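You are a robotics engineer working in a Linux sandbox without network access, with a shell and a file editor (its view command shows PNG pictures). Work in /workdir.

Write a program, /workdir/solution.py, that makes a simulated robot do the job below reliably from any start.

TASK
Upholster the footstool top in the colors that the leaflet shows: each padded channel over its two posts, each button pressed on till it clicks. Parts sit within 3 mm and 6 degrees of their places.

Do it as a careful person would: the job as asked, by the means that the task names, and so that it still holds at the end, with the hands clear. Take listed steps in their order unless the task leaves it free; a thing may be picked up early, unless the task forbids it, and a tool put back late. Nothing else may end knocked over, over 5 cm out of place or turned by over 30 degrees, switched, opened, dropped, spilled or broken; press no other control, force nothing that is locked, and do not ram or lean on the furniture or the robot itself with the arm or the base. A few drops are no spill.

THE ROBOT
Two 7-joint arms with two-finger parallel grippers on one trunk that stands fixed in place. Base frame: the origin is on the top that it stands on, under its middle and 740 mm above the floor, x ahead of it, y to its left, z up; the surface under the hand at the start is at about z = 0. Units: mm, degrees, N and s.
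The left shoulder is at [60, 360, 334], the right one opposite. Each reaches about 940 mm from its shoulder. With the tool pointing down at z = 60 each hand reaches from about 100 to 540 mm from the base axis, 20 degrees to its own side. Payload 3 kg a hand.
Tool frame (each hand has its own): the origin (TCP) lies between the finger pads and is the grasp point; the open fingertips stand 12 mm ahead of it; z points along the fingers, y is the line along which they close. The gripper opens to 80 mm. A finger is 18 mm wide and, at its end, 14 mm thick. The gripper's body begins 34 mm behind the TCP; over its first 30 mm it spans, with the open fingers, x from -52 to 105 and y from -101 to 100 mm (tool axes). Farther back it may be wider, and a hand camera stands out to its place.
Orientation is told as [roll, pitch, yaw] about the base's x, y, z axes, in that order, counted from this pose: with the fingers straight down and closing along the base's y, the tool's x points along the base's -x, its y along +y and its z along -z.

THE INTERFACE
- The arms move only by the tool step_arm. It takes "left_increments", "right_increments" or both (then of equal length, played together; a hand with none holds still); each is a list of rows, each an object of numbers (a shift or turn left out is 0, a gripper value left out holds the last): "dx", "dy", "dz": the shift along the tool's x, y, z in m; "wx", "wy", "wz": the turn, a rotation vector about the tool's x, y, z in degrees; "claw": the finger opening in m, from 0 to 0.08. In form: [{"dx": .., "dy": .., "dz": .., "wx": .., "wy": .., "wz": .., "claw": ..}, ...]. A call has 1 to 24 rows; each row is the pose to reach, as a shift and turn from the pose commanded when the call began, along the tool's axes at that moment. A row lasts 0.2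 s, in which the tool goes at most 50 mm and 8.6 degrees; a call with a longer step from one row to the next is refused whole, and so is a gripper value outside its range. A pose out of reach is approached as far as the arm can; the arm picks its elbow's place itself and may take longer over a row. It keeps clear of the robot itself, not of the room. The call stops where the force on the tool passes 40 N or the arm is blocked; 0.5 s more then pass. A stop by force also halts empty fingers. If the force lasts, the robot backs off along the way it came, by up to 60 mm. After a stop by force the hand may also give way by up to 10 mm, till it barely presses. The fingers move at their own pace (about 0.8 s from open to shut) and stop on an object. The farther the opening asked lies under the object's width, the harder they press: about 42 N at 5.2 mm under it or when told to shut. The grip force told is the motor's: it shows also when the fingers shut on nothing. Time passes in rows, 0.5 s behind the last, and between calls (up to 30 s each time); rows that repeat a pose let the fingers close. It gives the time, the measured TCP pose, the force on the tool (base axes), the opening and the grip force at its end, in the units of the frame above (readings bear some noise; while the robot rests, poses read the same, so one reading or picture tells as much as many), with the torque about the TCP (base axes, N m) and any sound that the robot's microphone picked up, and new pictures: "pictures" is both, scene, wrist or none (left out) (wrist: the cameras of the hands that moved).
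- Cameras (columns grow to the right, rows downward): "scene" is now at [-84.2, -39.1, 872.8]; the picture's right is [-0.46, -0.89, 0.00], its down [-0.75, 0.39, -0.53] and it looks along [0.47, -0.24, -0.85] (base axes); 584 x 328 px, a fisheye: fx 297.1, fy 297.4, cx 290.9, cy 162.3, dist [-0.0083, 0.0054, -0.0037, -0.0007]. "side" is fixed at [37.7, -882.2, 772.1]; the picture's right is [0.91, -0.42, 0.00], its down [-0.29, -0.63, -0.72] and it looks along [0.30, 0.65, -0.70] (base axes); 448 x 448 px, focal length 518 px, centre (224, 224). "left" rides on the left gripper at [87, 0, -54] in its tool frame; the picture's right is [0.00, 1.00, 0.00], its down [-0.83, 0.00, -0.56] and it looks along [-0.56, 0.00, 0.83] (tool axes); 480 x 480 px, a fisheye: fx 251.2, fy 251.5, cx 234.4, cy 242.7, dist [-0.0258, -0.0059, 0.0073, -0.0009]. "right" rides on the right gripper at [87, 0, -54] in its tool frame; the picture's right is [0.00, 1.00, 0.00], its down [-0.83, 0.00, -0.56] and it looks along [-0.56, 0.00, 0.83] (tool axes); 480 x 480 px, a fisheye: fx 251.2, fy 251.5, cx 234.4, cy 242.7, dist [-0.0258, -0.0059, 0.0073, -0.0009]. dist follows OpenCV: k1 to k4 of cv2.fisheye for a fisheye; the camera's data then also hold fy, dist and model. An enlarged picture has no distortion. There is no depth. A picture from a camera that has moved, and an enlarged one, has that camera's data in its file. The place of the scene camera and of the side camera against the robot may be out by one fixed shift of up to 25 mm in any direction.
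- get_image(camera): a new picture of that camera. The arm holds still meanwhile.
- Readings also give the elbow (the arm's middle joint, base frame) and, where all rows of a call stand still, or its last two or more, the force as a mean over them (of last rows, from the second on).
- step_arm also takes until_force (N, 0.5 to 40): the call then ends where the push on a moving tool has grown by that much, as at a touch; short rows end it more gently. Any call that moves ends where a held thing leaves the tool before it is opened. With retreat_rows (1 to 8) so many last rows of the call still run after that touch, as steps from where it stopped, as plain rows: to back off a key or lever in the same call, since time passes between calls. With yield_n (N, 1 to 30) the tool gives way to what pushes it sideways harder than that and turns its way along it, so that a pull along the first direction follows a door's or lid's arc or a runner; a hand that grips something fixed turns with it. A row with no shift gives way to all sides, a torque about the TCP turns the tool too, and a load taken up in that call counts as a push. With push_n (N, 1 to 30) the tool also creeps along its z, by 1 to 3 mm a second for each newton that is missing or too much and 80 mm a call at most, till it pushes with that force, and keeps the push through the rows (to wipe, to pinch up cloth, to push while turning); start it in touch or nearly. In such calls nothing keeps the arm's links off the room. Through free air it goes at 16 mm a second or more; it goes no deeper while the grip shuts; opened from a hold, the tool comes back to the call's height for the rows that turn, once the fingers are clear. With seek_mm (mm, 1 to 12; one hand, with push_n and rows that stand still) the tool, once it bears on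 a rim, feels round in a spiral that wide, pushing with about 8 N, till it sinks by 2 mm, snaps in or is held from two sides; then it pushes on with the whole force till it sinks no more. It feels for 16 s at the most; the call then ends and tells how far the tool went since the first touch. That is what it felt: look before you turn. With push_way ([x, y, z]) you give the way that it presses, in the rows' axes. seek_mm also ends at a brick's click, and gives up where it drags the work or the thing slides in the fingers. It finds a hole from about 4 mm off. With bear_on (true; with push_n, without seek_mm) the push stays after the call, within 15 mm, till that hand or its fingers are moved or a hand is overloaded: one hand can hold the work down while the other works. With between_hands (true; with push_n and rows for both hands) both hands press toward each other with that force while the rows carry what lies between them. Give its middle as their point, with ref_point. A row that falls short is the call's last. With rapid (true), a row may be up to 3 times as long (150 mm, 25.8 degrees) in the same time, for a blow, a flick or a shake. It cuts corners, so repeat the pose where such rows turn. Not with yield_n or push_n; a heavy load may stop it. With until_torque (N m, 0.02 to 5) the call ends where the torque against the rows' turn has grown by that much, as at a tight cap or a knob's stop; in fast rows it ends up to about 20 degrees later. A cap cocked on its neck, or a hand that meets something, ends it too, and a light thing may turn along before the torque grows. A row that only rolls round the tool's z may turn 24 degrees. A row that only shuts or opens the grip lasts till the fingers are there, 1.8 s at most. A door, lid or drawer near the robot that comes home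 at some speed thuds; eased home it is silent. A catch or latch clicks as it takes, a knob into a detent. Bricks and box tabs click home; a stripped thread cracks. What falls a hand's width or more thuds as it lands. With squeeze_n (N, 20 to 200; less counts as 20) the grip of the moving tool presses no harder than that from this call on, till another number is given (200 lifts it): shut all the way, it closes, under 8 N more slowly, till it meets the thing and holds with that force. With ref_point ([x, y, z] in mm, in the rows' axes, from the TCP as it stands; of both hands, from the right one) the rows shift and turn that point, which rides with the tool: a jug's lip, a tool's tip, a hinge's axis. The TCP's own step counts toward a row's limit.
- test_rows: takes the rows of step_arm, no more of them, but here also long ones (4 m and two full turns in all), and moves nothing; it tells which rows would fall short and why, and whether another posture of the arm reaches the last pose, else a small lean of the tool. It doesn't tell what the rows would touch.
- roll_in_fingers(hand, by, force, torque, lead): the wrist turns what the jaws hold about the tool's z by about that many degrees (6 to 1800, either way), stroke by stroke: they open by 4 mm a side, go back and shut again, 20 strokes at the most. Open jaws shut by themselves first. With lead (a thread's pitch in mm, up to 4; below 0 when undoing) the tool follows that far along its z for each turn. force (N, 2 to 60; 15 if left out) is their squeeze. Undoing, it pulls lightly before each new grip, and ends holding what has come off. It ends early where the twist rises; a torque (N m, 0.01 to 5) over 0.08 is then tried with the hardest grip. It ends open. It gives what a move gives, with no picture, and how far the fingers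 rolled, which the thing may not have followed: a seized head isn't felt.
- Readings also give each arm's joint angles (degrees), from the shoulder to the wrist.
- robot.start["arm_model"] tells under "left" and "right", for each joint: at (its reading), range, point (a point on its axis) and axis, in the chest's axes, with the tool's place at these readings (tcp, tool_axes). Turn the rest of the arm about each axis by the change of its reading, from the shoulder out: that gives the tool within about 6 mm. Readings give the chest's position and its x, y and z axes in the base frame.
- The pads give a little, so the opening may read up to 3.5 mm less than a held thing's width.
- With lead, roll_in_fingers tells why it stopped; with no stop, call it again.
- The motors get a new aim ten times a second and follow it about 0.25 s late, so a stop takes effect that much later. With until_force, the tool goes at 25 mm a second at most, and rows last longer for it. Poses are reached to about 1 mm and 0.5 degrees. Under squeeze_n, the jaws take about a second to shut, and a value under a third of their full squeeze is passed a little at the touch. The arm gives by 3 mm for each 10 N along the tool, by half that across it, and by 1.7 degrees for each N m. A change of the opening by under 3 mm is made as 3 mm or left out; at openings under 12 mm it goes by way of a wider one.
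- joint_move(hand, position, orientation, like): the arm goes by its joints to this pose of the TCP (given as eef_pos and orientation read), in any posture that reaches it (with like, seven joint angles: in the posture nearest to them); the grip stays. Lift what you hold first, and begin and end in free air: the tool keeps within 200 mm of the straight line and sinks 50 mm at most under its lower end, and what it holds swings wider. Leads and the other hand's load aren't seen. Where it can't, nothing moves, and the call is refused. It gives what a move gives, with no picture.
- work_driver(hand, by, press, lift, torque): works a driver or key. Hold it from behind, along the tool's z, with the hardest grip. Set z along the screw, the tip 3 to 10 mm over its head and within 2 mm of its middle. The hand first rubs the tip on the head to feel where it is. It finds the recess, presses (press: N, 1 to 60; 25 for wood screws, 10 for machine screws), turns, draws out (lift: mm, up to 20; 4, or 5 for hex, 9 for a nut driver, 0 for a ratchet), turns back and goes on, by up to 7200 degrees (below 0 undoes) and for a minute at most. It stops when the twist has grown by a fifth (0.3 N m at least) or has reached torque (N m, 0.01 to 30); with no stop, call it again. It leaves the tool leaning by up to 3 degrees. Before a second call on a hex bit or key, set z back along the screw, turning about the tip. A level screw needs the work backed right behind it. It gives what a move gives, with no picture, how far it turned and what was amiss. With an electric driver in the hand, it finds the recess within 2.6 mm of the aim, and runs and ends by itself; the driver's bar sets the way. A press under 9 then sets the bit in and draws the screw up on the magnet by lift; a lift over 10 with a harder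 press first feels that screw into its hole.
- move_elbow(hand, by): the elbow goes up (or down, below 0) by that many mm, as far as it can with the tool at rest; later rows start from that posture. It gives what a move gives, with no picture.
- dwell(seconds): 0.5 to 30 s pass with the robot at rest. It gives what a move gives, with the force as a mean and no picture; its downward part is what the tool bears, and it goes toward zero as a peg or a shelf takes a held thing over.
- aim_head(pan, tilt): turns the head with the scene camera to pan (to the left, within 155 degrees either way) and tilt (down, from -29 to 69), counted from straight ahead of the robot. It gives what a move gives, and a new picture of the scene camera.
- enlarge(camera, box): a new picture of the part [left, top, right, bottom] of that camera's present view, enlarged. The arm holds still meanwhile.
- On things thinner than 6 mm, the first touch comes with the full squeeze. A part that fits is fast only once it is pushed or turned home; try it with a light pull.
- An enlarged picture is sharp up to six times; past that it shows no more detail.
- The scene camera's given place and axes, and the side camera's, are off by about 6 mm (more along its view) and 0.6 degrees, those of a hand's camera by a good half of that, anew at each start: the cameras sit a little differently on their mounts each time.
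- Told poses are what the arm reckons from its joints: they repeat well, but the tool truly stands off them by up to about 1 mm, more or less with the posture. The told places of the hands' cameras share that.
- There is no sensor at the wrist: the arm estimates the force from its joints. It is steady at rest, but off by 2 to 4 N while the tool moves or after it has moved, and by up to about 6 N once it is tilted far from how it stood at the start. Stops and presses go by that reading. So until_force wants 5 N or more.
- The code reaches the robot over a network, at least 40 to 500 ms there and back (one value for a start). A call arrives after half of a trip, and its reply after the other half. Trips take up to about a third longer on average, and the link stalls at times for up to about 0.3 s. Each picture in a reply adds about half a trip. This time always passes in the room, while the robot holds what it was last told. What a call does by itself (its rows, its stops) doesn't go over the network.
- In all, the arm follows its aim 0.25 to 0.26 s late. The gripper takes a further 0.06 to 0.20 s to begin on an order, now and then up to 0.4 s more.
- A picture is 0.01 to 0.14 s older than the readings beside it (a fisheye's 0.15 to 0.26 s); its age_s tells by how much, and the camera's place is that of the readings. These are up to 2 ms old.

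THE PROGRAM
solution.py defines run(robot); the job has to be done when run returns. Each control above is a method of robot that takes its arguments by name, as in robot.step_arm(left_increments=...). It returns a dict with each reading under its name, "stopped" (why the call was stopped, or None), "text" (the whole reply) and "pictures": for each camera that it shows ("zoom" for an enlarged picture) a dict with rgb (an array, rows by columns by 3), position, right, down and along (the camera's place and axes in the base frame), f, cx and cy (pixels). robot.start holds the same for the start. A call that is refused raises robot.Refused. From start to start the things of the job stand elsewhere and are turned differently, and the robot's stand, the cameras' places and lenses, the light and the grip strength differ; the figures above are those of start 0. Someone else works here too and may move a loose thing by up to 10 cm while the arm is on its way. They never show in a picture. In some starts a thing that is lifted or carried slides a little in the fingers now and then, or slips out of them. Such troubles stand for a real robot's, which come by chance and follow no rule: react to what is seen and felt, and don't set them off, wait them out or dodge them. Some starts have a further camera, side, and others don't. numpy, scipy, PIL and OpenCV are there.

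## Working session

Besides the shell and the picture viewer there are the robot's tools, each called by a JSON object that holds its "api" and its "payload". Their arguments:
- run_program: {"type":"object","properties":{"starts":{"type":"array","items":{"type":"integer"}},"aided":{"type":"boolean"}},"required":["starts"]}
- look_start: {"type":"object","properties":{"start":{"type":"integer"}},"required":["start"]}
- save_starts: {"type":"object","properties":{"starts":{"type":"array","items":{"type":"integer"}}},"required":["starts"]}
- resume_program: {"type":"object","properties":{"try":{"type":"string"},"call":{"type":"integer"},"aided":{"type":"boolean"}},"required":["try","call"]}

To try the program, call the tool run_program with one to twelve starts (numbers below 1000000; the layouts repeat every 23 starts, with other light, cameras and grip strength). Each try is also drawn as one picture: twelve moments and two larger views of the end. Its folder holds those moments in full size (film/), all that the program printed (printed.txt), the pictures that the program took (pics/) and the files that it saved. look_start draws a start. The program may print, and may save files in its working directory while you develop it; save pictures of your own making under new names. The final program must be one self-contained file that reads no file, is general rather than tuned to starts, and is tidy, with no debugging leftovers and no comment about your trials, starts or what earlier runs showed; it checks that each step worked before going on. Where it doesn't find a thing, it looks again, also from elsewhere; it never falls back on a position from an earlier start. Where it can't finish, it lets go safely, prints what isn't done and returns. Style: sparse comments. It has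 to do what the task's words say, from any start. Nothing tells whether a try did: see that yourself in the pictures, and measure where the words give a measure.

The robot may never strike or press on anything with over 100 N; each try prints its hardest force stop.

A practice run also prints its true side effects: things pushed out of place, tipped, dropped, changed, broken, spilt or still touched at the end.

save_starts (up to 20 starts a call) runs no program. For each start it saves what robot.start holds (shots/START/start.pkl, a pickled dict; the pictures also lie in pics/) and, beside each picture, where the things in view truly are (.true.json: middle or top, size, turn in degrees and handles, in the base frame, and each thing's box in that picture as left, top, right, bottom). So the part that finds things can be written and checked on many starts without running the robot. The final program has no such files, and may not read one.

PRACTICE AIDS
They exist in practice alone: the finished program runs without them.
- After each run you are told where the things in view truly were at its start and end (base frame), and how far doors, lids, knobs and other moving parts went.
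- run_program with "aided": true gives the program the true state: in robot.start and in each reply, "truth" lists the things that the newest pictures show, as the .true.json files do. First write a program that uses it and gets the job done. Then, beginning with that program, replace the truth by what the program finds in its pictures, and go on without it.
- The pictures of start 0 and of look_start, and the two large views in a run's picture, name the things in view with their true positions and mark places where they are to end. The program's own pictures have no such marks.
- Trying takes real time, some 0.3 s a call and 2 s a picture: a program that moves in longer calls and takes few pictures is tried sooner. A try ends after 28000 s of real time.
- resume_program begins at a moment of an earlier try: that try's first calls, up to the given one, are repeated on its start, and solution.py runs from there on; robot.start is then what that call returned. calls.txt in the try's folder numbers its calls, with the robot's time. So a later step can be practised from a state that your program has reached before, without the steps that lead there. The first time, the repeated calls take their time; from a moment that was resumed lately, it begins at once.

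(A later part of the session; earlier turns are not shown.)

```bash
cd /workdir && cat src/f_job.py | tail -n +421
```

```text
    def nudge(self, part):
        """Slides a part that no hand can grip along the mat, with one finger."""
        rig, plan = self.rig, self.plan_nudge(part)
        if not plan:
            self.barred.clear()
            self.scout()
            raise Trouble(f'no hand gets at the {part}')
        arm, way, opening, slide = plan
        self.approach(arm, way, opening)
        way = self.home_in(arm, part, way)
        self.descend(arm, part, way, 2.5)
        rig.move(arm, shifted(way.goal, slide), step=5, until_force=12)
        moved = (rig.pose(arm) - way.goal)[:3, 3] * (1, 1, 0)
        part.pose = shifted(part.pose, moved - 4 * unit(moved))
        arm.way_out = [shifted(T, moved - 4 * unit(moved)) for T in (way.goal, way.near)] + [way.gate]
        self.leave(arm)
        self.look(arm)

    def plan_rescue(self, part):
        """The arm, the way and the opening for taking a stray part so that it can be set down more upright."""
        goals, drawbacks, widths = holds(part)
        loads = [Part(part.kind, part.colour, inverse(goal) @ part.pose) for goal in goals]
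        riding = self.arms[0].riding(OPENING[part.kind])
        drawbacks, options = drawbacks + [uprighting(load, riding)[0].min() for load in loads], []
        for arm, opening in itertools.product(self.arms, (76, 66, 48) if part.kind == 'channel' else (40, 33)):
            costs = drawbacks + ramp(opening - widths, 14, 6) + .25 * is_parked(self.rig.angles(arm))
            tight = self.space(arm, part.pose[:3, 3], opening, taking=part).squeeze(goals)
            options += [(costs[k] + tight[k], costs[k], k, arm, opening)
                        for k in np.flatnonzero(np.isfinite(tight) & (opening - widths > 6))]
        best, limit, tried = None, 60, set()
        for least, cost, k, arm, opening in sorted(options, key=lambda option: option[0]):
            key = arm.name, *np.round(goals[k][:3, :3].ravel(), 2), *np.round(goals[k][:2, 3] / 20)
            if least + .3 < limit and key not in tried and len(tried) < (60 if best else 400):
                tried.add(key)
                way = self.way(arm, goals[k:k + 1], loads[k], opening, limit - cost, 45, taking=part)
                if way:
                    best, limit = (arm, way, opening), cost + way.cost
        return best

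    def rescue(self, part):
        """Takes a stray part up and lays it on the mat, as nearly upright as one move gets it."""
        rig, bench = self.rig, self.bench
        plan = self.plan_rescue(part)
        if not plan:
            self.barred.clear()
            bench.upset(part)
            raise Trouble(f'no hand gets at the {part}')
        arm, way, opening = plan
        self.approach(arm, way, opening)
        bench.upset(part)
        self.descend(arm, part, way, 3.5)
        self.grasp(arm, part, *((26, 62) if part.kind == 'channel' else (21, 29)))
        bench.strays.remove(part)
        part.pose, arm.held = inverse(rig.pose(arm)) @ part.pose, part
        part.pose[1, 3] -= centred(part.kind, part.pose)[1, 3]
        rig.move(arm, way.near, step=6, hold=0, until_force=22)
        if np.linalg.norm((rig.pose(arm) - way.near)[:3, 3]) > 8:
            self.bar(arm, way.goal)
            bench.upset(self.release(arm))
            raise Trouble(f'the {part} is caught')
        bench.upset(self.set_down(arm))

    def release(self, arm):
        part = self.rig.unhand(arm)
        self.rig.jaws(arm, self.rig.width(arm) + 9)
        return part

    def landing(self, arm, takers):
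        """The best way to lay the held part on the mat, and its pose there; with takers, for one of them."""
        held, opening = arm.held, self.rig.width(arm) + 9
        spots = self.bench.free_spots(held.kind, self.rig.pose(arm)[:3, 3])
        best, limit = None, 50
        for extra, tipped in [(0, frame())] if takers else releases(held, arm.riding(opening)):
            for rank, spot in enumerate(spots):
                cost = extra + rank / 6
                if cost + 1 > limit:
                    break
                way = self.way(arm, tool_goals(spot, held, tipped), held, opening, limit - cost, 25 if takers else 45)
                if way and takers:
                    cost += min((least - takers[0][0] + onward.cost for least, taker, grip in takers if (
                        onward := self.way(taker, tool_goals(spot, grip.load()), grip.load(), grip.opening))), default=99)
                if way and cost + way.cost < limit:
                    best, limit = (way, spot), cost + way.cost
        return best

    def set_down(self, arm, takers=()):
        """Lays the held part on the mat, and gives it."""
        rig = self.rig
        for _ in range(4):
            landing = self.landing(arm, takers)
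            if not landing:
                self.scout()
                continue
            way, spot = landing
            self.enter(arm, way)
            self.look(arm)
            if distances(self.bench.work() + self.bench.loose(), replace(arm.held, pose=spot).balls()[:, :3]).min() > 22:
                arm.way_out = [way.near, way.gate]
                above = way.near if takers else shifted(way.goal, (0, 0, 20))
                rig.move(arm, way.near, above, step=12, hold=0)
                rig.move(arm, shifted(way.goal, (0, 0, -1)), step=3, until_force=7)
                part = self.release(arm)
                part.pose = levelled(part.pose) if takers else spot
                self.leave(arm)
                return part
        raise Trouble(f'there is no room to lay the {arm.held} down')

    def fetch(self, kind, colour, seat):
        """Takes such a part in a grip that suits the seat; gives the arm."""
        for detour in (2, 6, 50, 50):
            parts, takers = self.locate(kind, colour), self.takers(kind, seat)
            if not takers:
                self.barred.clear()
                raise Trouble(f'no hand gets the {colour} {kind} to its place')
            for part in parts:
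                if plan := self.plan(part, seat, takers[0][0] + detour):
                    break
            else:
                self.nudge(parts[0])
                continue
            arm, grip, way, direct = plan
            self.pick(arm, part, grip, way)
            if direct:
                return arm
            self.bench.add(self.set_down(arm, takers))
        raise Trouble(f'no grip on the {colour} {kind} suits its place')

    def line_up(self, arm, seat, height):
        """Brings the held part over the seat, by sight; gives the tool's pose for the seat."""
        rig, bench, views = self.rig, self.bench, []
        for _ in range(5):
            views.append(rig.view(arm))
            self.check_load(arm, views[-1])
            bench.board_moved = not bench.track(views[-2:])
            if bench.board_moved and len(views) > 1:
                raise Trouble('the posts are not where they were')
            aim = bench.board @ seat @ inverse(arm.held.pose)
            hover = shifted(aim, (0, 0, height - seat[2, 3]))
            if np.linalg.norm((hover - rig.pose(arm))[:3, 3]) < 2.5 and not bench.board_moved:
                return aim
            if self.space(arm, placing=True).hand(np.array([hover, aim]), CLOSE).min() < -2:
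                raise Trouble('the board calls for another approach')
            arm.way_out = [shifted(aim, (0, 0, 70))]
            rig.move(arm, hover, step=12, hold=2)
        raise Trouble(f'the {arm.held} does not settle over its place')

    def lower(self, arm, aim, enough):
        """Lowers the held part till it bears on something; gives the height of its underside."""
        rig, last = self.rig, np.inf
        for force in (7, 9, 12, 15):
            now = rig.pose(arm)
            start = shifted(aim, (0, 0, now[2, 3] - aim[2, 3])) if force == 7 else now
            rig.move(arm, start, shifted(start, (0, 0, aim[2, 3] - 1 - start[2, 3])), step=3, until_force=force)
            height = (rig.pose(arm) @ arm.held.pose)[2, 3]
            if height < enough or height > last - .4:
                break
            last = height
        return height

    def thread(self, arm, seat):
        """Lowers the held part onto its posts and lets go; gives it."""
        rig, bench, held = self.rig, self.bench, arm.held
        for _ in range(5):
            if way := self.way(arm, tool_goals(bench.board @ seat, held), held, OPENING[held.kind], placing=True):
                break
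        else:
            raise Trouble(f'the {held} cannot be brought to its place in this grip')
        self.enter(arm, way)
        seat = seat @ frame(yaw=yaw_of(inverse(bench.board) @ way.goal @ held.pose))
        height, threaded = (TIP_Z + 8, 38) if held.kind == 'channel' else (TIP_Z + 24, 46.5)
        tried = []
        for step in FEELS:
            offset = min(tried, key=lambda entry: entry[0])[1] + step if tried else step
            if any(np.linalg.norm(offset - old) < .5 for _, old in tried):
                continue
            aim = self.line_up(arm, seat, height)
            aim = shifted(aim, (aim @ held.pose)[:3, :2] @ offset)
            arm.way_out = [shifted(aim, (0, 0, 70))]
            rig.move(arm, shifted(aim, (0, 0, TIP_Z + 6 - seat[2, 3])), step=8, hold=0)
            reached = self.lower(arm, aim, threaded)
            if reached < threaded:
                return bench.upset(self.release(arm))
            tried.append((reached + .3 * np.linalg.norm(offset), offset))
            rig.move(arm, shifted(aim, (0, 0, height - seat[2, 3])), step=10, hold=2)
        raise Trouble(f'the {held} does not go on')

    def press(self, arm, top, force):
        """Presses on the point with shut fingers; gives the height at which they stopped."""
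        rig = self.rig
        lowest = np.array([(x, 0, FINGERTIP) for x in (-9, 9)])
        goal = rig.pose(arm)
        goal[:3, 3] = top - (0, 0, apply(goal, lowest)[:, 2].min() - goal[2, 3])
        rig.move(arm, shifted(rig.pose(arm), (0, 0, goal[2, 3] + 10 - rig.pose(arm)[2, 3])), step=10, hold=0)
        if rig.width(arm) > 3:
            rig.jaws(arm, 0)
        arm.way_out = [shifted(goal, (0, 0, 50))]
        rig.move(arm, shifted(goal, (0, 0, 6)), step=10, hold=0)
        rig.move(arm, shifted(goal, (0, 0, -4 - force / 3)), step=1.5, hold=0, until_force=force)
        return apply(rig.pose(arm), lowest)[:, 2].min()


class Job(Handler):
    PATIENCE = 5400  # seconds, after which no further step is begun

    def lay_channel(self, slot):
        bench, colour = self.bench, self.design['channel'][slot]
        seat = bench.seat('channel', slot)
        arm = self.fetch('channel', colour, seat)
        part = self.thread(arm, seat)
        self.leave(arm)
        view = self.rig.view(arm)
        bench.confirm(part, slot)
        bench.note(view)
        bench.board_moved = not bench.track([view])
        if find_tips(view, levelled(bench.board), {2 * slot: True, 2 * slot + 1: True}, 5)[1]:
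            bench.channels[slot] = None
            raise Trouble(f'the posts do not show in the {bench.upset(part)}')

    def fit_button(self, post):
        rig, bench, seat = self.rig, self.bench, self.bench.seat('button', post)
        arm = self.fetch('button', self.design['button'][post], seat)
        rig.clicked = False
        part = self.thread(arm, seat)
        top = apply(bench.board @ seat, (0, 0, SIZE['button'][2]))
        for force in (12, 20, 30):
            height = self.press(arm, top, force)
            if rig.clicked or force == 30 and abs(height - top[2]) < 1.2:
                rig.clicked = False
                bench.confirm(part, post)
                return self.leave(arm)
        raise Trouble(f'the {part} does not click')

    def settle(self, part):
        """A stray part is no longer one if it lies upright on the mat or is home on its posts."""
        bench = self.bench
        for number, colour in enumerate(self.design[part.kind]):
            there = colour == part.colour and part.distance(bench.board @ bench.seat(part.kind, number)) < 6
            if there and (part.kind == 'channel' or self.rig.clicked):
                return bench.confirm(part, number)
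        if part.distance(levelled(part.pose)) < 5.5:
            part.pose, part.score = levelled(part.pose), 2.
            bench.strays.remove(part)
            bench.add(part)

    def let_go(self):
        for arm in self.arms:
            self.leave(arm)
            if arm.held:
                self.bench.upset(self.set_down(arm))

    def recover(self):
        """Empties the hands, and gets every stray part upright onto the mat."""
        bench = self.bench
        self.costs = {}
        self.let_go()
        while bench.strays:
            part = min(bench.strays, key=lambda p: p.score)
            if part.score and part.rescues >= 8:
                raise Trouble(f'the {part} cannot be set upright')
            if part.score:
                part.rescues += 1
                self.rescue(part)
            elif self.examine(part):
                self.settle(part)
            else:
                bench.strays.remove(part)
                bench.suspect(part.pose[:3, 3])
        if bench.board_moved:
            self.refind_board()

    def persist(self, step, tries):
        for _ in range(tries):
            try:
                return step()
            except Slipped as slip:
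                print(slip)
                self.bench.upset(slip.part)
            except (Trouble, self.rig.robot.Refused, ValueError, IndexError) as trouble:
                print(trouble)

    def fit(self, kind, number):
        if self.rig.state['time'] > self.PATIENCE:
            return
        self.recover()
        if not self.bench.places(kind)[number]:
            (self.lay_channel if kind == 'channel' else self.fit_button)(number)

    def undone(self):
        return [(kind, number) for kind in SIZE for number, colour in enumerate(self.bench.places(kind)) if not colour]

    def withdraw(self):
        self.let_go()
        for arm in self.arms:
            self.go(arm, PARKED[0])

    def work(self):
        self.persist(self.get_bearings, 3)
        for tries in (6, 6, 6) if self.design else ():
            for kind, number in self.undone():
                if kind == 'channel' or all(self.bench.channels):
                    self.persist(lambda: self.fit(kind, number), tries)
        self.persist(self.withdraw, 4)


def run(robot):
    job = Job(robot)
    job.work()
    undone = [f'{kind} {number + 1}' for kind, number in job.undone()]
    print('Not done: ' + ', '.join(undone) if undone else 'The footstool top is upholstered.')
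```

```bash
cd /workdir && cat src/e_bench.py; cat src/d_rig.py
```

```text
class Bench:
    """What is known of the things on the bench."""
    CELLS = grid(np.arange(-270, 900, 30), np.arange(-810, 811, 30), 7).reshape(-1, 3)

    def __init__(self):
        self.leaflet = self.wall = self.board = None
        self.board_moved = False
        self.channels, self.buttons = [None] * len(SLOTS), [None] * len(POSTS)
        self.parts, self.strays = [], []  # upright on the mat; lying anyhow, with no score until they are found
        self.unseen, self.bare = np.ones(len(self.CELLS)), np.zeros(len(self.CELLS), bool)

    def seat(self, kind, number):
        """In the board's frame."""
        x, y = (SLOTS[number], 0) if kind == 'channel' else POSTS[number, :2]
        return frame((x, y, SEAT_Z[kind]))

    def places(self, kind):
        return self.channels if kind == 'channel' else self.buttons

    def fitted(self):
        """In the board's frame."""
        return [Part(kind, colour, self.seat(kind, number))
                for kind in SIZE for number, colour in enumerate(self.places(kind)) if colour]

    def open_posts(self):
        return {k: bool(self.channels[k // 2]) for k, colour in enumerate(self.buttons) if not colour}

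    def fixtures(self):
        if self.wall is None:
            return [block(frame(), (1200, 0, 0), (2000, 4000, 750))]
        return leaflet_blocks(self.leaflet) + wall_blocks(self.wall)

    def work(self):
        if self.board is None:
            return []
        layers = {'channel': (((0, 0, 11), (55, 171, 26), 10), ((0, 0, 16), (46, 160, 33), 10)),
                  'button': (((0, 0, 7), (28, 28, 16), 13),)}
        return board_blocks(self.board) + [
            block(self.board @ p.pose, *shape) for p in self.fitted() for shape in layers[p.kind]]

    def loose(self, but=None):
        return [p.block() for p in self.parts + self.strays if p is not but and p.score > .2]

    def unsure(self):
        """The room over the board that a stray part may take up."""
        return [block(self.board, (0, 0, 44), (340, 290, 88))] if any(not p.score for p in self.strays) else []

    def upset(self, part):
        """Notes that the part is somewhere near its pose, lying anyhow."""
        part.score = 0
        self.parts = [p for p in self.parts if p is not part]
        self.strays = [p for p in self.strays if p is not part] + [part]
        return part

    def confirm(self, part, number):
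        """Notes that the part is home in that place."""
        self.strays.remove(part)
        self.places(part.kind)[number] = part.colour

    def accounted(self, kind, colour):
        """Whether all the parts of that sort are fitted or well seen."""
        known = [p for p in self.fitted() + self.parts if (p.kind, p.colour) == (kind, colour) and p.score > .5]
        return len(known) >= (1 if kind == 'channel' else 2)

    def solids(self):
        return MAST + FEET + self.fixtures() + [block(self.board, (0, 0, 0), (259, 203, 46))] + [
            p.block(self.board) for p in self.fitted()]

    def track(self, views, reach=6., turn=.5):
        """Corrects the board's pose from its posts; tells whether the views bear it out."""
        board, tips, missing = levelled(self.board), [], []
        for view in views:
            found, lacking = find_tips(view, board, self.open_posts(), reach)
            tips, missing = tips + found, missing + lacking
        errors = np.zeros(0)
        if tips:
            board, errors = fit_board(tips, board, turn, focus=views[-1].tool[:3, 3])
        agreeing = (errors < 1.4).sum()
        if 2 * agreeing < len(tips) + len(missing):
            return False
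        if find_board(views[-1:], self.fitted(), board, 3)[1] < .5 - .08 * min(agreeing, 3):
            return False
        self.board = board
        return True

    def well_seen(self, view, cells):
        near = np.linalg.norm(cells - view.eye, axis=1) < 480
        near[near] = view.sees(cells[near], self.solids())
        return near

    def chances(self, view, cells):
        """For each cell, the chance that a part there is made out; cloth looks pale from a low angle."""
        return .85 * ramp(unit(view.eye - cells)[:, 2], .35, .75) * self.well_seen(view, cells)

    def wanted(self):
        """For each cell, how much a look at it is worth."""
        aside = (apply(inverse(self.leaflet), self.CELLS)[:, :2] + (0, 150)) / (520, 330)
        return self.unseen * np.exp(-(aside ** 4).sum(1)) * (distances(self.solids(), self.CELLS).min(1) > 5)

    def suspect(self, spot):
        self.unseen += 30 * np.exp(-(np.linalg.norm(self.CELLS[:, :2] - spot[:2], axis=1) / 130) ** 2)

    def lose(self, part):
        self.parts = [p for p in self.parts if p is not part]
        if part.score > .3:
            self.suspect(part.pose[:3, 3])

    def add(self, new):
        """Of two parts in one place only one is real; an eyelet may pass for a button, and grey for cream."""
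        def yields(old):
            if old.kind != new.kind:
                return old.kind == 'button'
            return new.score > (min(.5, .7 * old.score) if old.colour == new.colour else old.score)

        rivals = [p for p in self.parts if p.covers(new) or new.covers(p)]
        if all(map(yields, rivals)):
            self.parts = [p for p in self.parts if p not in rivals] + [new]

    def note(self, view):
        solids = self.solids() + [p.block() for p in self.strays if p.score]
        found = [p for p in find_parts(view, solids) if distances(solids, apply(p.pose, (0, 0, 7))).min() > 9]
        for old in list(self.parts):
            new = next((p for p in found if str(p) == str(old) and apart(p.pose, old.pose) < 30), None)
            top = apply(old.pose, grid((-6, 0, 6), (-6, 0, 6), 10).reshape(-1, 3))
            if new:
                found.remove(new)
                if new.score > .7 * old.score or new.score > .5 and apart(new.pose, old.pose) > 10:
                    old.pose, old.score = new.pose, new.score
            elif self.well_seen(view, top).all() and view.sample(view.like('mat'), top).mean() > .9:
                old.score *= .5
                if np.linalg.norm(top[4] - view.eye) < 300 or old.score < .1:
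                    self.lose(old)
        for part in found:
            self.add(part)
        self.unseen *= 1 - self.chances(view, self.CELLS)
        seen = self.well_seen(view, self.CELLS)
        seen[seen] = ~blocked(view.eye, self.CELLS[seen], self.loose())
        if seen.any():
            self.bare[seen] = view.sample(view.like('mat'), self.CELLS[seen] * (1, 1, 0)) > .5

    def take(self, part):
        self.parts.remove(part)
        self.bare |= distances([part.block()], self.CELLS)[:, 0] < 25

    def free_spots(self, kind, near):
        """Poses on bare mat with room around them, the handiest first."""
        turns = [frame(yaw=yaw) for yaw in range(0, 180, 30 if kind == 'channel' else 180)]
        poses = np.array([shifted(turn, cell * (1, 1, 0)) for cell in self.CELLS[self.bare] for turn in turns])
        spine = carried(poses, np.array([(0, y, 7) for y in ((0,) if kind == 'button' else (-65, 0, 65))]))
        unknown = KDTree(self.CELLS[~self.bare]).query(spine)[0] + 8
        room = np.minimum(distances(self.solids() + self.loose(), spine).min(-1), unknown).min(1) - SIZE[kind][0] / 2
        middles = poses[:, :3, 3]
        open_air = distances(MAST + FEET + self.fixtures(), middles + (0, 0, 60)).min(1)
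        way = np.linalg.norm(middles - near, axis=1) + np.linalg.norm(middles - self.board[:3, 3], axis=1)
        chosen = []
        for k in np.argsort(way - 12 * np.minimum(room, 50) - 4 * np.minimum(open_air, 200)):
            if room[k] > 12 and len(chosen) < 40 and all(np.abs(spine[k] - spine[j]).max() > 50 for j in chosen):
                chosen.append(k)
        return poses[chosen]


class Rig:
    """The robot's controls, with its latest readings."""

    def __init__(self, robot):
        self.robot, self.state = robot, dict(robot.start)
        self.arms = [Arm(name, robot.start) for name in ('left', 'right')]
        self.clicked = False

    def call(self, control, **arguments):
        reply = getattr(self.robot, control)(**arguments)
        self.state.update(reply)
        for arm in self.arms:
            if arm.held and (self.width(arm) < 10 or 'left the tool' in str(reply.get('stopped'))):
                raise Slipped(self.unhand(arm))
        for sound in re.findall('snap|click|pop', str(reply.get('heard'))):
            self.clicked = sound != 'pop'
        return reply

    def unhand(self, arm):
        """Gives the part that the hand no longer holds, at the pose where it left."""
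        part, arm.held = arm.held, None
        part.pose = self.pose(arm) @ part.pose
        return part

    def other(self, arm):
        return self.arms[arm is self.arms[0]]

    def pose(self, arm):
        return tool_reading(self.state, arm.name)

    def angles(self, arm):
        return np.radians(self.state[arm.name + '_joint angles'])

    def width(self, arm):
        return self.state[arm.name + '_gripper_width']

    def balls(self, arm):
        riding = arm.riding(self.width(arm), arm.held)
        centres, radii = arm.balls(self.angles(arm)[None], riding)
        centres[0, len(LINK_BALLS):] = carried(self.pose(arm), riding)
        return centres[0], radii

    def path(self, arm, goals, step):
        """Poses along straight legs through the goals."""
        poses = [self.pose(arm)]
        for goal in goals:
            start, leg = poses[-1], motion(inverse(poses[-1]) @ goal)
            count = 1 + int(max(np.linalg.norm(leg[:3]) / step, np.linalg.norm(leg[3:]) / 7))
            poses += list(start @ motions(np.linspace(0, leg, count + 1)[1:]))
        return poses[1:]

    def rows(self, arm, poses):
        rows = [motion(inverse(self.pose(arm)) @ pose) / (1000, 1000, 1000, 1, 1, 1) for pose in poses]
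        return {arm.name + '_increments': [dict(zip(('dx', 'dy', 'dz', 'wx', 'wy', 'wz'), row.tolist())) for row in rows]}

    def move(self, arm, *goals, step=25., hold=1, **options):
        poses = self.path(arm, goals, step) + [goals[-1]] * hold
        for first in range(0, len(poses), 24):
            ahead = motion(inverse(self.pose(arm)) @ poses[first])
            if np.linalg.norm(ahead[:3]) > step + 8 or np.linalg.norm(ahead[3:]) > 8.5:
                raise NoRoute(f'the {arm.name} arm falls short')
            if self.call('step_arm', **self.rows(arm, poses[first:first + 24]), **options)['stopped']:
                break

    def jaws(self, arm, opening):
        self.call('step_arm', **{arm.name + '_increments': [{'claw': min(80., float(opening)) / 1000}]})

    def reaches(self, arm, *goals):
        reply = self.robot.test_rows(**self.rows(arm, self.path(arm, goals, 25.)[:24]))
        return 'fall short' not in reply['text']

    def follow(self, arm, q, halvings=4):
        """Moves the joints straight to these angles, in pieces where need be; tells whether that was allowed."""
        now = self.angles(arm)
        if is_direct(arm, now, q) and self.hop(arm, q):
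            return True
        return halvings > 0 and all(self.follow(arm, end, halvings - 1) for end in ((now + q) / 2, q))

    def hop(self, arm, q):
        goal = arm.forward(q[None])[0]
        angles = Rotation.from_matrix((goal @ DOWN)[:3, :3]).as_euler('xyz', degrees=True)
        try:
            reply = self.call('joint_move', hand=arm.name, position=goal[:3, 3].tolist(),
                              orientation=angles.tolist(), like=np.degrees(q).tolist())
        except self.robot.Refused:
            return False
        if reply['stopped'] and np.linalg.norm(self.pose(arm)[:3, 3] - goal[:3, 3]) > 10:
            raise Trouble(f'the {arm.name} arm was stopped: {reply["stopped"]}')
        return True

    def seen_from(self, arm, picture, hand, own):
        behind = len(LINK_BALLS) + np.arange(len(CAMERA_BALLS))
        balls = [np.concatenate([np.delete(a, behind, 0), b]) for a, b in zip(own, self.balls(self.other(arm)))]
        return View(picture, arm, hand, balls)

    def preview(self, arm, q):
        """Tells what the camera would have in sight from that posture."""
        centres, radii = arm.balls(q[None], arm.riding(self.width(arm)))
        return self.seen_from(arm, arm.picture, arm.forward(q[None])[0], (centres[0], radii))

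    def view(self, arm):
        picture = self.call('get_image', camera=arm.name)['pictures'][arm.name]
        return self.seen_from(arm, picture, self.pose(arm), self.balls(arm))
```

```bash
cd /workdir && cat dev/dry.py; grep -n "class Arm" -A32 src/a_*.py; grep -n "class Grip" -A60 src/a_*.py; cat dev/z_log.py; cat dev/sub.py
```

```text
# kinematic dry run: python3 dev/dry.py SEED MODE layouts...   (MODE: still | board | parts)
exec(open('/workdir/dev/off.py').read())
import warnings; warnings.simplefilter('ignore')
class Fake:
    class Refused(Exception): pass
    def __init__(s,start):
        s.start=start; s.st={k:v for k,v in start.items() if k!='pictures'}; s.arms={h:Arm(h,start) for h in('left','right')}; s.n=0
    def put(s,h,q):
        T=s.arms[h].forward(q[None])[0]; s.st[h+'_joint angles']=np.degrees(q).tolist(); s.st[h+'_eef_pos']=T[:3,3].tolist(); s.st[h+'_orientation']=Rotation.from_matrix((T@DOWN)[:3,:3]).as_euler('xyz',degrees=True).tolist()
    def reply(s): s.n+=1; return dict(s.st,stopped=None,text='')
    def joint_move(s,hand,position,orientation,like): s.put(hand,np.radians(like)); return s.reply()
    def dwell(s,seconds): return s.reply()
    def test_rows(s,**k): return s.reply()
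    def step_arm(s,**k):
        h='left' if 'left_increments' in k else 'right'; P=tool_reading(s.st,h); a=s.arms[h]
        for r in k[h+'_increments']:
            if 'claw' in r: s.st[h+'_gripper_width']=r['claw']*1000; continue
            g=P@motions(np.array([[r['dx']*1e3,r['dy']*1e3,r['dz']*1e3,r['wx'],r['wy'],r['wz']]]))
            s.put(h,a.solve(np.radians([s.st[h+'_joint angles']]),g,6)[0][0])
        return s.reply()
def find_tips(*a): return [],[]
Bench.track=lambda *a: True; Bench.note=lambda *a: None; Rig.view=lambda *a: None
EV=[]
_print=print
def print(*a): EV.append('!'+str(a[0]))
class Dry(Job):
    def get_bearings(s):
        b=s.bench; b.leaflet,b.board,b.wall,b.parts=truth_of(s.layout); R=s.R
        s.design={'channel':list(COLOURS),'button':['cream','cream','orange','orange','teal','teal','grey','grey']}
        for p,c in zip(b.parts,s.design['channel']+s.design['button']): p.colour=c
        def clearance(pts,blocks): return distances(blocks,pts).min()
        if s.mode=='board':
            for _ in range(300):
                a=R.uniform(0,math.tau); B=shifted(b.board,R.uniform(40,100)*np.array([math.cos(a),math.sin(a),0]))
                if clearance(apply(B,grid(np.linspace(-129,129,20),np.linspace(-101,101,16),7).reshape(-1,3)),MAST+FEET+b.fixtures()+b.loose())>10: b.board=B; break
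            EV.append('board(%d,%d)'%tuple(b.board[:2,3]))
        if s.mode=='parts':
            for p in b.parts:
                for _ in range(50):
                    a=R.uniform(0,math.tau); q=replace(p,pose=shifted(p.pose,R.uniform(40,100)*np.array([math.cos(a),math.sin(a),0])))
                    B=q.balls()
                    if (distances(b.solids()+b.loose(p),B[:,:3]).min(1)-B[:,3]).min()>10: p.pose=q.pose; break
        aside=(apply(inverse(b.leaflet),b.CELLS)[:,:2]+(0,120))/(520,330)
        b.bare=((aside**4).sum(1)<1)&(distances(b.solids()+b.loose(),b.CELLS).min(1)>5)
        for a in s.arms: s.rig.robot.put(a.name,PARKED[0])
        s.rig.call('dwell',seconds=1)
    def look(s,arm): pass
    def scout(s): EV.append('scout')
    def sight(s,*a): pass
    def check_load(s,*a,**k): pass
    def grasp(s,arm,part,least,most): s.rig.jaws(arm,SIZE[part.kind][0]-1)
    def lower(s,arm,aim,enough): s.rig.move(arm,aim,step=10); return (aim@arm.held.pose)[2,3]
    def press(s,arm,top,force): s.rig.jaws(arm,1); s.rig.clicked=True; return top[2]
    def examine(s,part): part.score=1.; part.pose=levelled(part.pose); EV.append('examine'); return True
    def pick(s,arm,part,grip,way):
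        if way.cost+grip.penalty>3 or s.verbose: EV.append('%s%s(%d,%d)%d/%d/%d:%.1f'%(arm.name[0],part.kind[0],*part.pose[:2,3],grip.lean,grip.shift,grip.side,way.cost))
        return super().pick(arm,part,grip,way)
    def set_down(s,arm,takers=()): EV.append('down' if takers else 'DOWN'); return super().set_down(arm,takers)
    def nudge(s,part): EV.append('nudge(%d,%d)'%tuple(part.pose[:2,3])); return super().nudge(part)
    def persist(s,step,tries): return super().persist(step,min(tries,2)) if sum(e[0]=="!" for e in EV)<4 else None
def dry(i,seed,mode,verbose=False):
    EV.clear(); t=time.time(); r=Fake(pickle.load(open(f'/workdir/shots/{i}/start.pkl','rb'))); j=Dry(r); j.layout,j.mode,j.R,j.verbose=i,mode,np.random.default_rng(seed*100+i),verbose
    j.work(); _print(i,'OK  ' if not j.undone() else 'FAIL '+str(j.undone()),'%ds %d calls'%(time.time()-t,r.n),' '.join(EV)[:900],flush=True); return j
if __name__=='__main__':
    for i in map(int,sys.argv[3:]): dry(i,int(sys.argv[1]),sys.argv[2])
src/a_core.py:195:class Arm:
src/a_core.py-196-    def __init__(self, name, start):
src/a_core.py-197-        model, chest = start['arm_model'][name], np.array(start['chest position'])
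src/a_core.py-198-        self.name, self.side = name, 1 if name == 'right' else -1
src/a_core.py-199-        self.at = np.radians(model['at'])
src/a_core.py-200-        self.low, self.high = np.radians(model['range']).T + np.radians([[4], [-4]])
src/a_core.py-201-        self.points = np.array(model['point']) + chest
src/a_core.py-202-        self.axes = np.array(model['axis']) / np.linalg.norm(model['axis'], axis=1)[:, None]
src/a_core.py-203-        self.cross = np.array([np.cross(np.eye(3), a) for a in self.axes])
src/a_core.py-204-        self.flange = frame(np.array(model['tcp']) + chest)
src/a_core.py-205-        self.flange[:3, :3] = Rotation.from_matrix(np.array(model['tool_axes']).T).as_matrix()
src/a_core.py-206-        self.link = LINK_BALLS[:, 0].astype(int)
src/a_core.py-207-        centres = np.c_[self.points[0] + LINK_BALLS[:, 1:4] * [1, self.side, 1], np.ones(len(self.link))]
src/a_core.py-208-        self.centres = inverse(self.links(np.zeros((1, 7)))[0, self.link]) @ centres[..., None]
src/a_core.py-209-        self.picture = start['pictures'][name]
src/a_core.py-210-        self.mount = inverse(tool_reading(start, name)) @ camera_frame(self.picture)
src/a_core.py-211-        self.correction, self.mat = frame(), None
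src/a_core.py-212-        self.held, self.way_out = None, []
src/a_core.py-213-
src/a_core.py-214-    def links(self, q):
src/a_core.py-215-        turn = (q - self.at)[..., None, None]
src/a_core.py-216-        T = np.zeros(q.shape + (4, 4))
src/a_core.py-217-        T[..., :3, :3] = np.eye(3) + np.sin(turn) * self.cross + (1 - np.cos(turn)) * (self.cross @ self.cross)
src/a_core.py-218-        T[..., :3, 3] = self.points - (T[..., :3, :3] @ self.points[..., None])[..., 0]
src/a_core.py-219-        T[..., 3, 3] = 1
src/a_core.py-220-        for j in range(1, 7):
src/a_core.py-221-            T[:, j] = T[:, j - 1] @ T[:, j]
src/a_core.py-222-        return T
src/a_core.py-223-
src/a_core.py-224-    def forward(self, q):
src/a_core.py-225-        return self.links(q)[:, 6] @ self.flange
src/a_core.py-226-
src/a_core.py-227-    def solve(self, q, goal, steps=40):
src/a_space.py:197:class Grip:
src/a_space.py-198-    """A positive shift leaves more of the part on the camera's side; the jaws sweep it in from the side."""
src/a_space.py-199-    kind: str
src/a_space.py-200-    lean: float = 0
src/a_space.py-201-    shift: float = 0
src/a_space.py-202-    side: float = 0
src/a_space.py-203-
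src/a_space.py-204-    @property
src/a_space.py-205-    def opening(self):
src/a_space.py-206-        return OPENING[self.kind] + 2 * abs(self.side)
src/a_space.py-207-
src/a_space.py-208-    @property
src/a_space.py-209-    def penalty(self):
src/a_space.py-210-        shift = abs(self.shift) / 50 + (self.shift < -25) if self.kind == 'channel' else abs(self.shift) / 8
src/a_space.py-211-        return .6 * bool(self.lean) + abs(self.lean) / 30 + shift + abs(self.side) / 14
src/a_space.py-212-
src/a_space.py-213-    @property
src/a_space.py-214-    def places(self):
src/a_space.py-215-        return self.shift >= -25 if self.kind == 'channel' else abs(self.lean) <= 20
src/a_space.py-216-
src/a_space.py-217-    def load(self, colour=None, swept=True):
src/a_space.py-218-        z = 31 if self.kind == 'channel' else 2.7 + fingertip_depth(self.lean)
src/a_space.py-219-        return Part(self.kind, colour, inverse(tool((0 if swept else self.side, self.shift, z), 90, self.lean)))
src/a_space.py-220-
src/a_space.py-221-
src/a_space.py-222-GRIPS = {kind: sorted((Grip(kind, *g) for g in itertools.product(*choices)), key=lambda grip: grip.penalty)
src/a_space.py-223-         for kind, choices in (('channel', ((0, -10, 15, -20, 30, 40), (0, -25, 25, -50, 45, 60))),
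src/a_space.py-224-                               ('button', ((0, -10, 10, -20, 20, -28, 30, 40, 50), (0, -4, 4), (0, -12, 12, -22, 22))))}
src/a_space.py-225-
src/a_space.py-226-
src/a_space.py-227-def pushes(leans, shifts, ahead, height):
src/a_space.py-228-    """Poses of the tool for sliding a part along its y, with the TCP that far ahead of the part's middle."""
src/a_space.py-229-    return np.array([frame((0, y, 0), turn) @ tool((shift, 0, height + fingertip_depth(lean)), 0, lean)
src/a_space.py-230-                     for lean, shift, y, turn in itertools.product(leans, shifts, ahead, (0, 180))])
src/a_space.py-231-
src/a_space.py-232-
src/a_space.py-233-# By opening: shut fingers push with their back, open ones with the back or the pad of one finger.
src/a_space.py-234-PUSHES = {'channel': {1: pushes((0, -20, 30), [0], [-105], 12), 80: pushes((0, -20, 30), [0], [-145], 12)},
src/a_space.py-235-          'button': {80: pushes((0, -15, -28, -31, 25, 45), (0, -5, 5, -9, 9, -11.5), (24.5, -71), 2.5)}}
src/a_space.py-236-SLIDE = {'channel': 90, 'button': 45}
src/a_space.py-237-
src/a_space.py-238-
src/a_space.py-239-def tool_goals(pose, load, tipped=np.eye(4)):
src/a_space.py-240-    """The poses of the tool that hold the load at that pose, or tipped out of it."""
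src/a_space.py-241-    return [pose @ frame(yaw=turn) @ tipped @ inverse(load.pose) for turn in TURNS[load.kind]]
src/a_space.py-242-
src/a_space.py-243-
src/a_space.py-244-def is_parked(q):
src/a_space.py-245-    return np.abs(PARKED - q).max(1).min() < .1
src/a_space.py-246-
src/a_space.py-247-
src/a_space.py-248-def parking(other, spot, now):
src/a_space.py-249-    """Where the other arm waits during work at the spot: where it is, if that leaves room."""
src/a_space.py-250-    options = PARKED[np.argsort(np.abs(PARKED - now).max(1) > .1, kind='stable')]
src/a_space.py-251-    centres = other.balls(options, other.riding(80))[0]
src/a_space.py-252-    room, (elbow, forearm) = np.linalg.norm(centres[..., :2] - spot[:2], axis=-1), np.searchsorted(other.link, (2, 3))
src/a_space.py-253-    enough = min(300, np.linalg.norm(spot[:2] - other.points[0, :2]) - 20)
src/a_space.py-254-    return options[(np.minimum(room[:, forearm:].min(1), enough) + np.minimum(room[:, :elbow].min(1), 160)).argmax()]


# ---- development log ----
import pickle as _pk, time as _tm, traceback as _tb, builtins as _bi
_L, _T, _S = [], [], {'stack': [], 'rig': None, 'n': 0, 'job': None}
_T0 = _tm.time()
def _f(x):
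    if isinstance(x, np.ndarray) and x.ndim > 2: return '...'
    if isinstance(x, np.ndarray) and x.shape == (4, 4): return '(%.1f %.1f %.1f y%.1f t%.1f)' % (*x[:3, 3], yaw_of(x), math.degrees(math.acos(min(1, abs(x[2, 2])))))
    if isinstance(x, np.ndarray): return str(np.round(x, 1).tolist())
    if isinstance(x, Arm): return x.name
    if isinstance(x, Part): return str(x) + _f(x.pose) + '%.2f' % x.score
    if isinstance(x, Way): return 'way%.1f' % x.cost + _f(x.goal) + _f(x.gate[:3, 3] - x.near[:3, 3]) + _f(np.degrees(x.q).round())
    if isinstance(x, Grip): return 'grip%d/%d/%d' % (x.lean, x.shift, x.side)
    if isinstance(x, View): return 'v%d' % getattr(x, 'n', -1)
    if isinstance(x, (tuple, list)): return '[' + ' '.join(_f(y) for y in x[:8]) + ']'
    if isinstance(x, dict): return str(list(x))
    if isinstance(x, (float, np.floating)): return '%.2f' % x
    return str(x)
def _log(*a): _T.append('%4d %6.1f %s%s' % (_S['n'], _S['rig'].state['time'] if _S['rig'] else 0, ' ' * len(_S['stack']), ' '.join(map(str, a))))
def print(*a):
    if isinstance(a[0], (ValueError, IndexError)): a = (_tb.format_exc()[-700:],)
    _log('PRINT', *a); _bi.print('#%d' % _S['n'], *a)
def _wrap(cls, name, after=None, quiet=False):
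    g = getattr(cls, name)
    def w(self, *a, **k):
        if not quiet: _log(name, *map(_f, a))
        _S['stack'].append(name)
        try: r = g(self, *a, **k)
        finally: _S['stack'].pop()
        if after: _log(name, '->', after(self, a, r))
        return r
    setattr(cls, name, w)
for _n in ('pick', 'set_down', 'thread', 'scout', 'lay_channel', 'fit_button', 'enter', 'withdraw', 'refind_board', 'rescue', 'nudge', 'survey'):
    if hasattr(Job, _n): _wrap(Job, _n)
_wrap(Job, 'calibrate', lambda s, a, r: _f(a[0].correction) + _f(s.bench.board), True)
_wrap(Job, 'get_bearings', lambda s, a, r: _f([s.bench.leaflet, s.bench.wall, s.bench.board]) + str(s.design) + ' '.join(map(_f, s.bench.parts)), True)
_wrap(Job, 'sight', lambda s, a, r: _f(a[1]), True)
_wrap(Job, 'check_load', lambda s, a, r: _f(a[0].held), True)
_wrap(Bench, 'track', lambda s, a, r: _f(r) + _f(s.board), True)
_wrap(Job, 'press', lambda s, a, r: _f(a[2]) + ' ' + _f(r), True)
_wrap(Job, 'lower', lambda s, a, r: _f(s.rig.pose(a[0]) @ a[0].held.pose), True)
_wrap(Job, 'examine', lambda s, a, r: _f(r) + _f(a[0]) + ' up%.2f ' % a[0].pose[2, 2] + _near(s, a[0]))
_wrap(Job, 'plan_nudge', lambda s, a, r: _f(r), True)
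_wrap(Job, 'plan_rescue', lambda s, a, r: _f(r), True)
def _near(s, p):
    c = centred(p.kind, p.pose)[:3, 3]; ts = [t for t in s.rig.state.get('truth') or [] if p.kind in t['name']]
    t = min(ts, key=lambda t: np.linalg.norm(t['centre'] - c)) if ts else None
    return 'err %s true tilt %s' % (_f(c - t['centre']), t['tilt']) if t else ''
_ff = find_fallen
def find_fallen(views, kind, colour, spot, reach, supports, fixtures):
    P, s = _ff(views, kind, colour, spot, reach, supports, fixtures)
    _log('find_fallen', _f(views), kind, colour, _f(spot), reach, '->', P is not None and _f(centred(kind, P)) + ' up%.2f' % P[2, 2], _f(s))
    _L[views[0].n].setdefault('finds', []).append(dict(ids=[v.n for v in views], kind=kind, colour=colour, spot=spot, reach=reach, supports=supports, fixtures=fixtures, pose=P, score=s))
    return P, s
_wrap(Job, 'release', lambda s, a, r: _f(r), True)
_call, _view = Rig.call, Rig.view
def _c(self, control, **k):
    _S['rig'] = self; _S['n'] += 1
    if _S['n'] > 2600 or _tm.time() - _T0 > 4500: raise SystemError('watchdog')
    try: r = _call(self, control, **k)
    except Slipped as e:
        _log('   SLIP', control, str(self.state.get('stopped'))[:90], self.state.get('heard'), _f(e.part), k.get('position') and _f(np.array(k['position']))); raise
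    except self.robot.Refused as e:
        _S['n'] -= 1; h = k.get('hand')
        _log('   REFUSED', control, str(e)[:80], h and np.round(self.state[h + '_joint angles']).tolist(), h and np.round(k['like']).tolist()); raise
    if control == 'joint_move' and np.abs(np.array(r[k['hand'] + '_joint angles']) - k['like']).max() > 6: _log('   POSTURE', np.round(r[k['hand'] + '_joint angles']).tolist(), np.round(k['like']).tolist())
    if r.get('stopped') or r.get('heard'):
        h = k.get('hand') or ('left' if 'left_increments' in k else 'right')
        _log('   !', control, str(r.get('stopped'))[:70], r.get('heard'), np.round(r[h + '_eef_pos'], 1).tolist(), np.round(r[h + '_contact_force']).tolist())
    return r
def _v(self, arm):
    v = _view(self, arm); v.n = len(_L); b = _S['job'].bench
    _L.append(dict(arm=arm.name, tag='/'.join(_S['stack']), v={k: x for k, x in v.__dict__.items() if k not in ('arm', 'maps')}, correction=arm.correction.copy(), mat=arm.mat, held=arm.held and (arm.held.kind, arm.held.colour, arm.held.pose.copy()),
                   board=b.board, leaflet=b.leaflet, wall=b.wall, channels=list(b.channels), buttons=list(b.buttons), parts=[(p.kind, p.colour, p.pose.copy(), p.score) for p in b.parts], truth=self.state.get('truth'), call=_S['n']))
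    _log('view', v.n, _f(v.tool))
    return v
_reach = Rig.reaches
def _r(self, arm, *g):
    _S['n'] += 1
    return _reach(self, arm, *g)
Rig.call, Rig.view, Rig.reaches = _c, _v, _r
_recover, _SN = Job.recover, {}
def _rc(self):
    rig = self.rig; state, robot = rig.state, rig.robot
    rig.state, rig.robot = {k: v for k, v in state.items() if k not in ('pictures', 'truth')}, None
    pics = [a.picture for a in self.arms]
    for a in self.arms: a.picture = dict(a.picture, rgb=None)
    _SN[_S['n']] = _pk.dumps(_plain(self))
    rig.state, rig.robot = state, robot
    for a, p in zip(self.arms, pics): a.picture = p
    return _recover(self)
def _plain(x, seen=None):
    seen = {} if seen is None else seen
    if id(x) in seen: return seen[id(x)]
    if isinstance(x, (Job, Rig, Bench, Arm, Part)):
        d = seen[id(x)] = {'__c': type(x).__name__}
        d.update({k: _plain(v, seen) for k, v in x.__dict__.items() if k not in ('before',) and not (k == 'costs')}); return d
    if isinstance(x, (list, tuple)): return type(x)(_plain(v, seen) for v in x)
    return None if isinstance(x, View) else x
def _thaw(x, seen=None):
    seen = {} if seen is None else seen
    if id(x) in seen: return seen[id(x)]
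    if isinstance(x, dict) and '__c' in x:
        o = seen[id(x)] = object.__new__(globals()[x['__c']])
        o.__dict__.update({k: _thaw(v, seen) for k, v in x.items() if k != '__c'}); return o
    return type(x)(_thaw(v, seen) for v in x) if isinstance(x, (list, tuple)) else x
Job.recover = _rc
_init, _run = Job.__init__, run
def _i(self, robot):
    if '_SNAP' in globals():
        import base64, zlib
        self.__dict__.update(_thaw(_pk.loads(zlib.decompress(base64.b64decode(_SNAP)))).__dict__)
        self.rig.robot = robot; self.rig.state.update(robot.start); _S['n'] = _CALL
        for a in self.arms: a.picture['rgb'] = np.zeros((480, 480, 3), np.uint8)
        self.costs = {}
        if self.design: Job.get_bearings = lambda s: None
        globals().get('_patch', lambda j: 0)(self)
    else: _init(self, robot)
    _S['job'] = self
Job.__init__ = _i
def run(robot):
    t = _tm.process_time()
    try: _run(robot)
    except Exception: print(_tb.format_exc()[-900:])
    _bi.print('views', len(_L), 'cpu', round(_tm.process_time() - t), 'MB', __import__('resource').getrusage(0).ru_maxrss // 1000)
    open('trace.txt', 'w').write('\n'.join(_T))
    for l in _L: l['v']['rgb'] = cv2.imencode('.png', l['v']['rgb'])[1]
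    _pk.dump(_L, open('log.pkl', 'wb')); _pk.dump(_SN, open('snaps.pkl', 'wb'))
def sub(f,a,b,n=1):
    f='/workdir/'+f; s=open(f).read(); assert a in s,(f,a); open(f,'w').write(s.replace(a,b) if n==0 else s.replace(a,b,n))
def cut(f,a,b,new):
    """replace from a up to (not including) b"""
    f='/workdir/'+f; s=open(f).read(); i=s.index(a); j=len(s) if b is None else s.index(b,i+1); open(f,'w').write(s[:i]+new+s[j:])
```

```bash
cd /workdir && sed -n 258,400p src/c_find.py; sed -n 150,175p src/b_view.py; grep -n "def parking" -B12 -A22 src/a_*.py
```

```text
def rounded(kind):
    """Points whose convex hull is the part."""
    turn = np.radians(np.arange(0, 360, 9 if kind == 'button' else 18))
    ring = np.c_[np.cos(turn), np.sin(turn)]
    if kind == 'button':
        return np.array([(*p * r, z) for r, z in ((12.5, 2.6), (12.9, 10.1), (9.4, 13.9)) for p in ring])
    return np.array([(*(p * r + np.sign(p + 1e-6) * [x, y]), z) for p in ring for x, y, r, z in (
        (12, 69, 8, 0), (18, 76, 9, 3.5), (15, 73.5, 12, 21), (11, 68, 9, 31))])


SHAPE = {kind: rounded(kind) for kind in SIZE}
COMPASS = np.array([(math.cos(a), math.sin(a)) for a in np.linspace(0, math.tau, 24, endpoint=False)])


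def fit_blob(view, contour, kind):
    """The pose on the mat whose outline matches the blob's, and the misfit in mm."""
    size = SIZE[kind]
    spots = view.at_height(contour, size[2] * .55)
    (x, y), (a, b), angle = cv2.minAreaRect(spots[:, :2].astype(np.float32))
    if not (.6 * size[0] < min(a, b) < 1.9 * size[0] and .7 * size[1] < max(a, b) < size[1] + 45):
        return None, np.inf
    extent = (contour @ COMPASS.T).max(0)
    start = frame((x, y, 0), angle + 90 * (a > b))
    scale = np.linalg.norm(start[:3, 3] - view.eye) / view.focal[0]

    def misfit(v):
        pixels = view.project(apply(start @ frame((v[0], v[1], 0), v[2]), SHAPE[kind]))
        return np.r_[((pixels @ COMPASS.T).max(0) + v[3] - extent) * scale, .05 * v[2], 1.5 * (v[3] + .5) * scale]

    v = least_squares(misfit, np.zeros(4), loss='soft_l1', max_nfev=12).x
    return start @ frame((v[0], v[1], 0), v[2]), np.sqrt(np.mean(misfit(v) ** 2)) / (1 + scale / 2)


def find_parts(view, blocks):
    """The channels and buttons that lie upright on the mat, in full view."""
    parts, free = [], view.beside(blocks)
    for colour in COLOURS:
        mask = cv2.morphologyEx((view.like(colour) * free > .5).astype(np.uint8), cv2.MORPH_OPEN, np.ones((3, 3)))
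        for contour in cv2.findContours(mask, cv2.RETR_EXTERNAL, cv2.CHAIN_APPROX_NONE)[0]:
            area, hull = cv2.contourArea(contour), cv2.convexHull(contour)
            pixels = contour[:, 0].astype(float)
            if area < 25 or area < .75 * cv2.contourArea(hull) or (view.rays(pixels)[:, 2] > -.2).any():
                continue
            spot = view.at_height(pixels.mean(0), 10)
            if np.linalg.norm(spot - view.eye) > 760:
                continue
            pose, misfit, kind = min(((*fit_blob(view, pixels, kind), kind) for kind in SIZE), key=lambda f: f[1])
            if misfit > (1.6 if kind == 'button' else 3.) or not view.sees(apply(pose, [(0, 0, 14)]), blocks)[0]:
                continue
            halo = pixels + (pixels - pixels.mean(0)) * (.7 if kind == 'button' else .2)
            if at_pixels(view.like('mat'), halo).mean() > .35:
                nearness = view.eye[2] / np.sum((pose[:3, 3] - view.eye) ** 2)
                parts.append(Part(kind, colour, pose, 500 * nearness * min(1, area / 100) / (1 + misfit)))
    return parts


def find_eyelet(view, pose, reach):
    """The eyelet that shows near the origin of that frame: its middle, its size against the expected, and the fit."""
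    radius = np.linalg.norm(patch(11)[..., :2], axis=-1)

    def fit(offset, size, half):
        tones = view.sample(view.tones, apply(pose, (*offset, 0) + size * patch(11 + half)))
        shift, score = peak(explained(tones, [radius < 4.6, radius < 7.45], radius < 11), PATCH_STEP)
        return score, size, offset + size * shift

    rough = fit(np.zeros(2), 1, reach)[2]
    score, size, offset = max((fit(rough, size, 1.5) for size in np.arange(.8, 1.2, .025)), key=lambda f: f[0])
    return apply(pose, (*offset, 0)), size, score


def find_channel(view, pose, colour, reach, spreads):
    """Fits the channel to its eyelets, within the first spread of x, y, z, yaw and pitch that will do; or None."""
    centres, found = [c for c in EYELET_CENTRES if view.faces(apply(pose, c))], []
    for centre in centres:
        point, size, score = find_eyelet(view, pose @ frame(centre), reach)
        cloth = view.sample(view.like(colour), point + 13 * COMPASS @ pose[:3, :2].T)
        if score > .65 and cloth.mean() > .3:
            found.append((centre, view.project(point), np.linalg.norm(point - view.eye) / size))
    if not found or len(found) < len(centres) and reach > 9:
        return None

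    def moved(x):
        return pose @ frame((x[0], x[1], x[2] + 30), x[3], 0, x[4]) @ frame((0, 0, -30))

    def errors(x):
        points = [(apply(moved(x), centre), pixel, depth) for centre, pixel, depth in found]
        return np.ravel([(*(view.project(p) - pixel), 1500 / depth * math.log(np.linalg.norm(p - view.eye) / depth))
                         for p, pixel, depth in points])

    for spread, allowed in zip(spreads, (1.1, 3)[-len(spreads):]):
        x = least_squares(lambda x: np.r_[errors(x), .3 * x / spread], np.zeros(5)).x
        if np.abs(errors(x)).max() < allowed:
            return moved(x)
    return None


def find_button(view, pose, colour, shifts, between=None):
    """The shift that lays the button's outline on edges; None if it doesn't show.

    With between, the way the jaws close, the sides that they hide are left out."""
    points = apply(pose, SHAPE['button'])
    points = points[cv2.convexHull(view.project(points).astype(np.float32), returnPoints=False)[:, 0]]
    pixels = view.project(points)
    normals = (np.roll(pixels, 1, 0) - np.roll(pixels, -1, 0))[:, ::-1] * (1, -1)
    normals /= np.linalg.norm(normals, axis=1, keepdims=True)
    shown = np.ones(len(points), bool) if between is None else np.abs((points - pose[:3, 3]) @ between) < 10
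    pixels = view.project(points[shown] + shifts[:, None])
    inner, outer = (at_pixels(view.logs, pixels + side * normals[shown]) for side in (-1.2, 1.2))
    step = np.linalg.norm(inner - outer, axis=-1) + 1.5 * np.linalg.norm(np.diff(inner - outer), axis=-1)
    middle = pixels.mean(1, keepdims=True)
    cloth = at_pixels(view.like(colour), middle + .6 * (pixels - middle)).mean(1)
    edges = (step / (step + .3)).mean(1)
    best = (edges + .2 * cloth).argmax()
    return shifted(pose, shifts[best]) if edges[best] > .33 and cloth[best] > .35 else None
            return ramp(cv2.morphologyEx(light, cv2.MORPH_BLACKHAT, np.ones((31, 31))), .15, .5)
        if name == 'other':
            return 1 - self.like('paper')
        (r, b), least, most, spread = TONES[name]
        along, across = (r * red + b * blue) / (r * r + b * b), np.abs(b * red - r * blue) / math.hypot(r, b)
        return ramp(along, least - .15, least + .15) * ramp(along, most + .2, most - .2) * ramp(
            across, 1.3 * spread, .7 * spread)
src/a_space.py-236-SLIDE = {'channel': 90, 'button': 45}
src/a_space.py-237-
src/a_space.py-238-
src/a_space.py-239-def tool_goals(pose, load, tipped=np.eye(4)):
src/a_space.py-240-    """The poses of the tool that hold the load at that pose, or tipped out of it."""
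src/a_space.py-241-    return [pose @ frame(yaw=turn) @ tipped @ inverse(load.pose) for turn in TURNS[load.kind]]
src/a_space.py-242-
src/a_space.py-243-
src/a_space.py-244-def is_parked(q):
src/a_space.py-245-    return np.abs(PARKED - q).max(1).min() < .1
src/a_space.py-246-
src/a_space.py-247-
src/a_space.py:248:def parking(other, spot, now):
src/a_space.py-249-    """Where the other arm waits during work at the spot: where it is, if that leaves room."""
src/a_space.py-250-    options = PARKED[np.argsort(np.abs(PARKED - now).max(1) > .1, kind='stable')]
src/a_space.py-251-    centres = other.balls(options, other.riding(80))[0]
src/a_space.py-252-    room, (elbow, forearm) = np.linalg.norm(centres[..., :2] - spot[:2], axis=-1), np.searchsorted(other.link, (2, 3))
src/a_space.py-253-    enough = min(300, np.linalg.norm(spot[:2] - other.points[0, :2]) - 20)
src/a_space.py-254-    return options[(np.minimum(room[:, forearm:].min(1), enough) + np.minimum(room[:, :elbow].min(1), 160)).argmax()]
```

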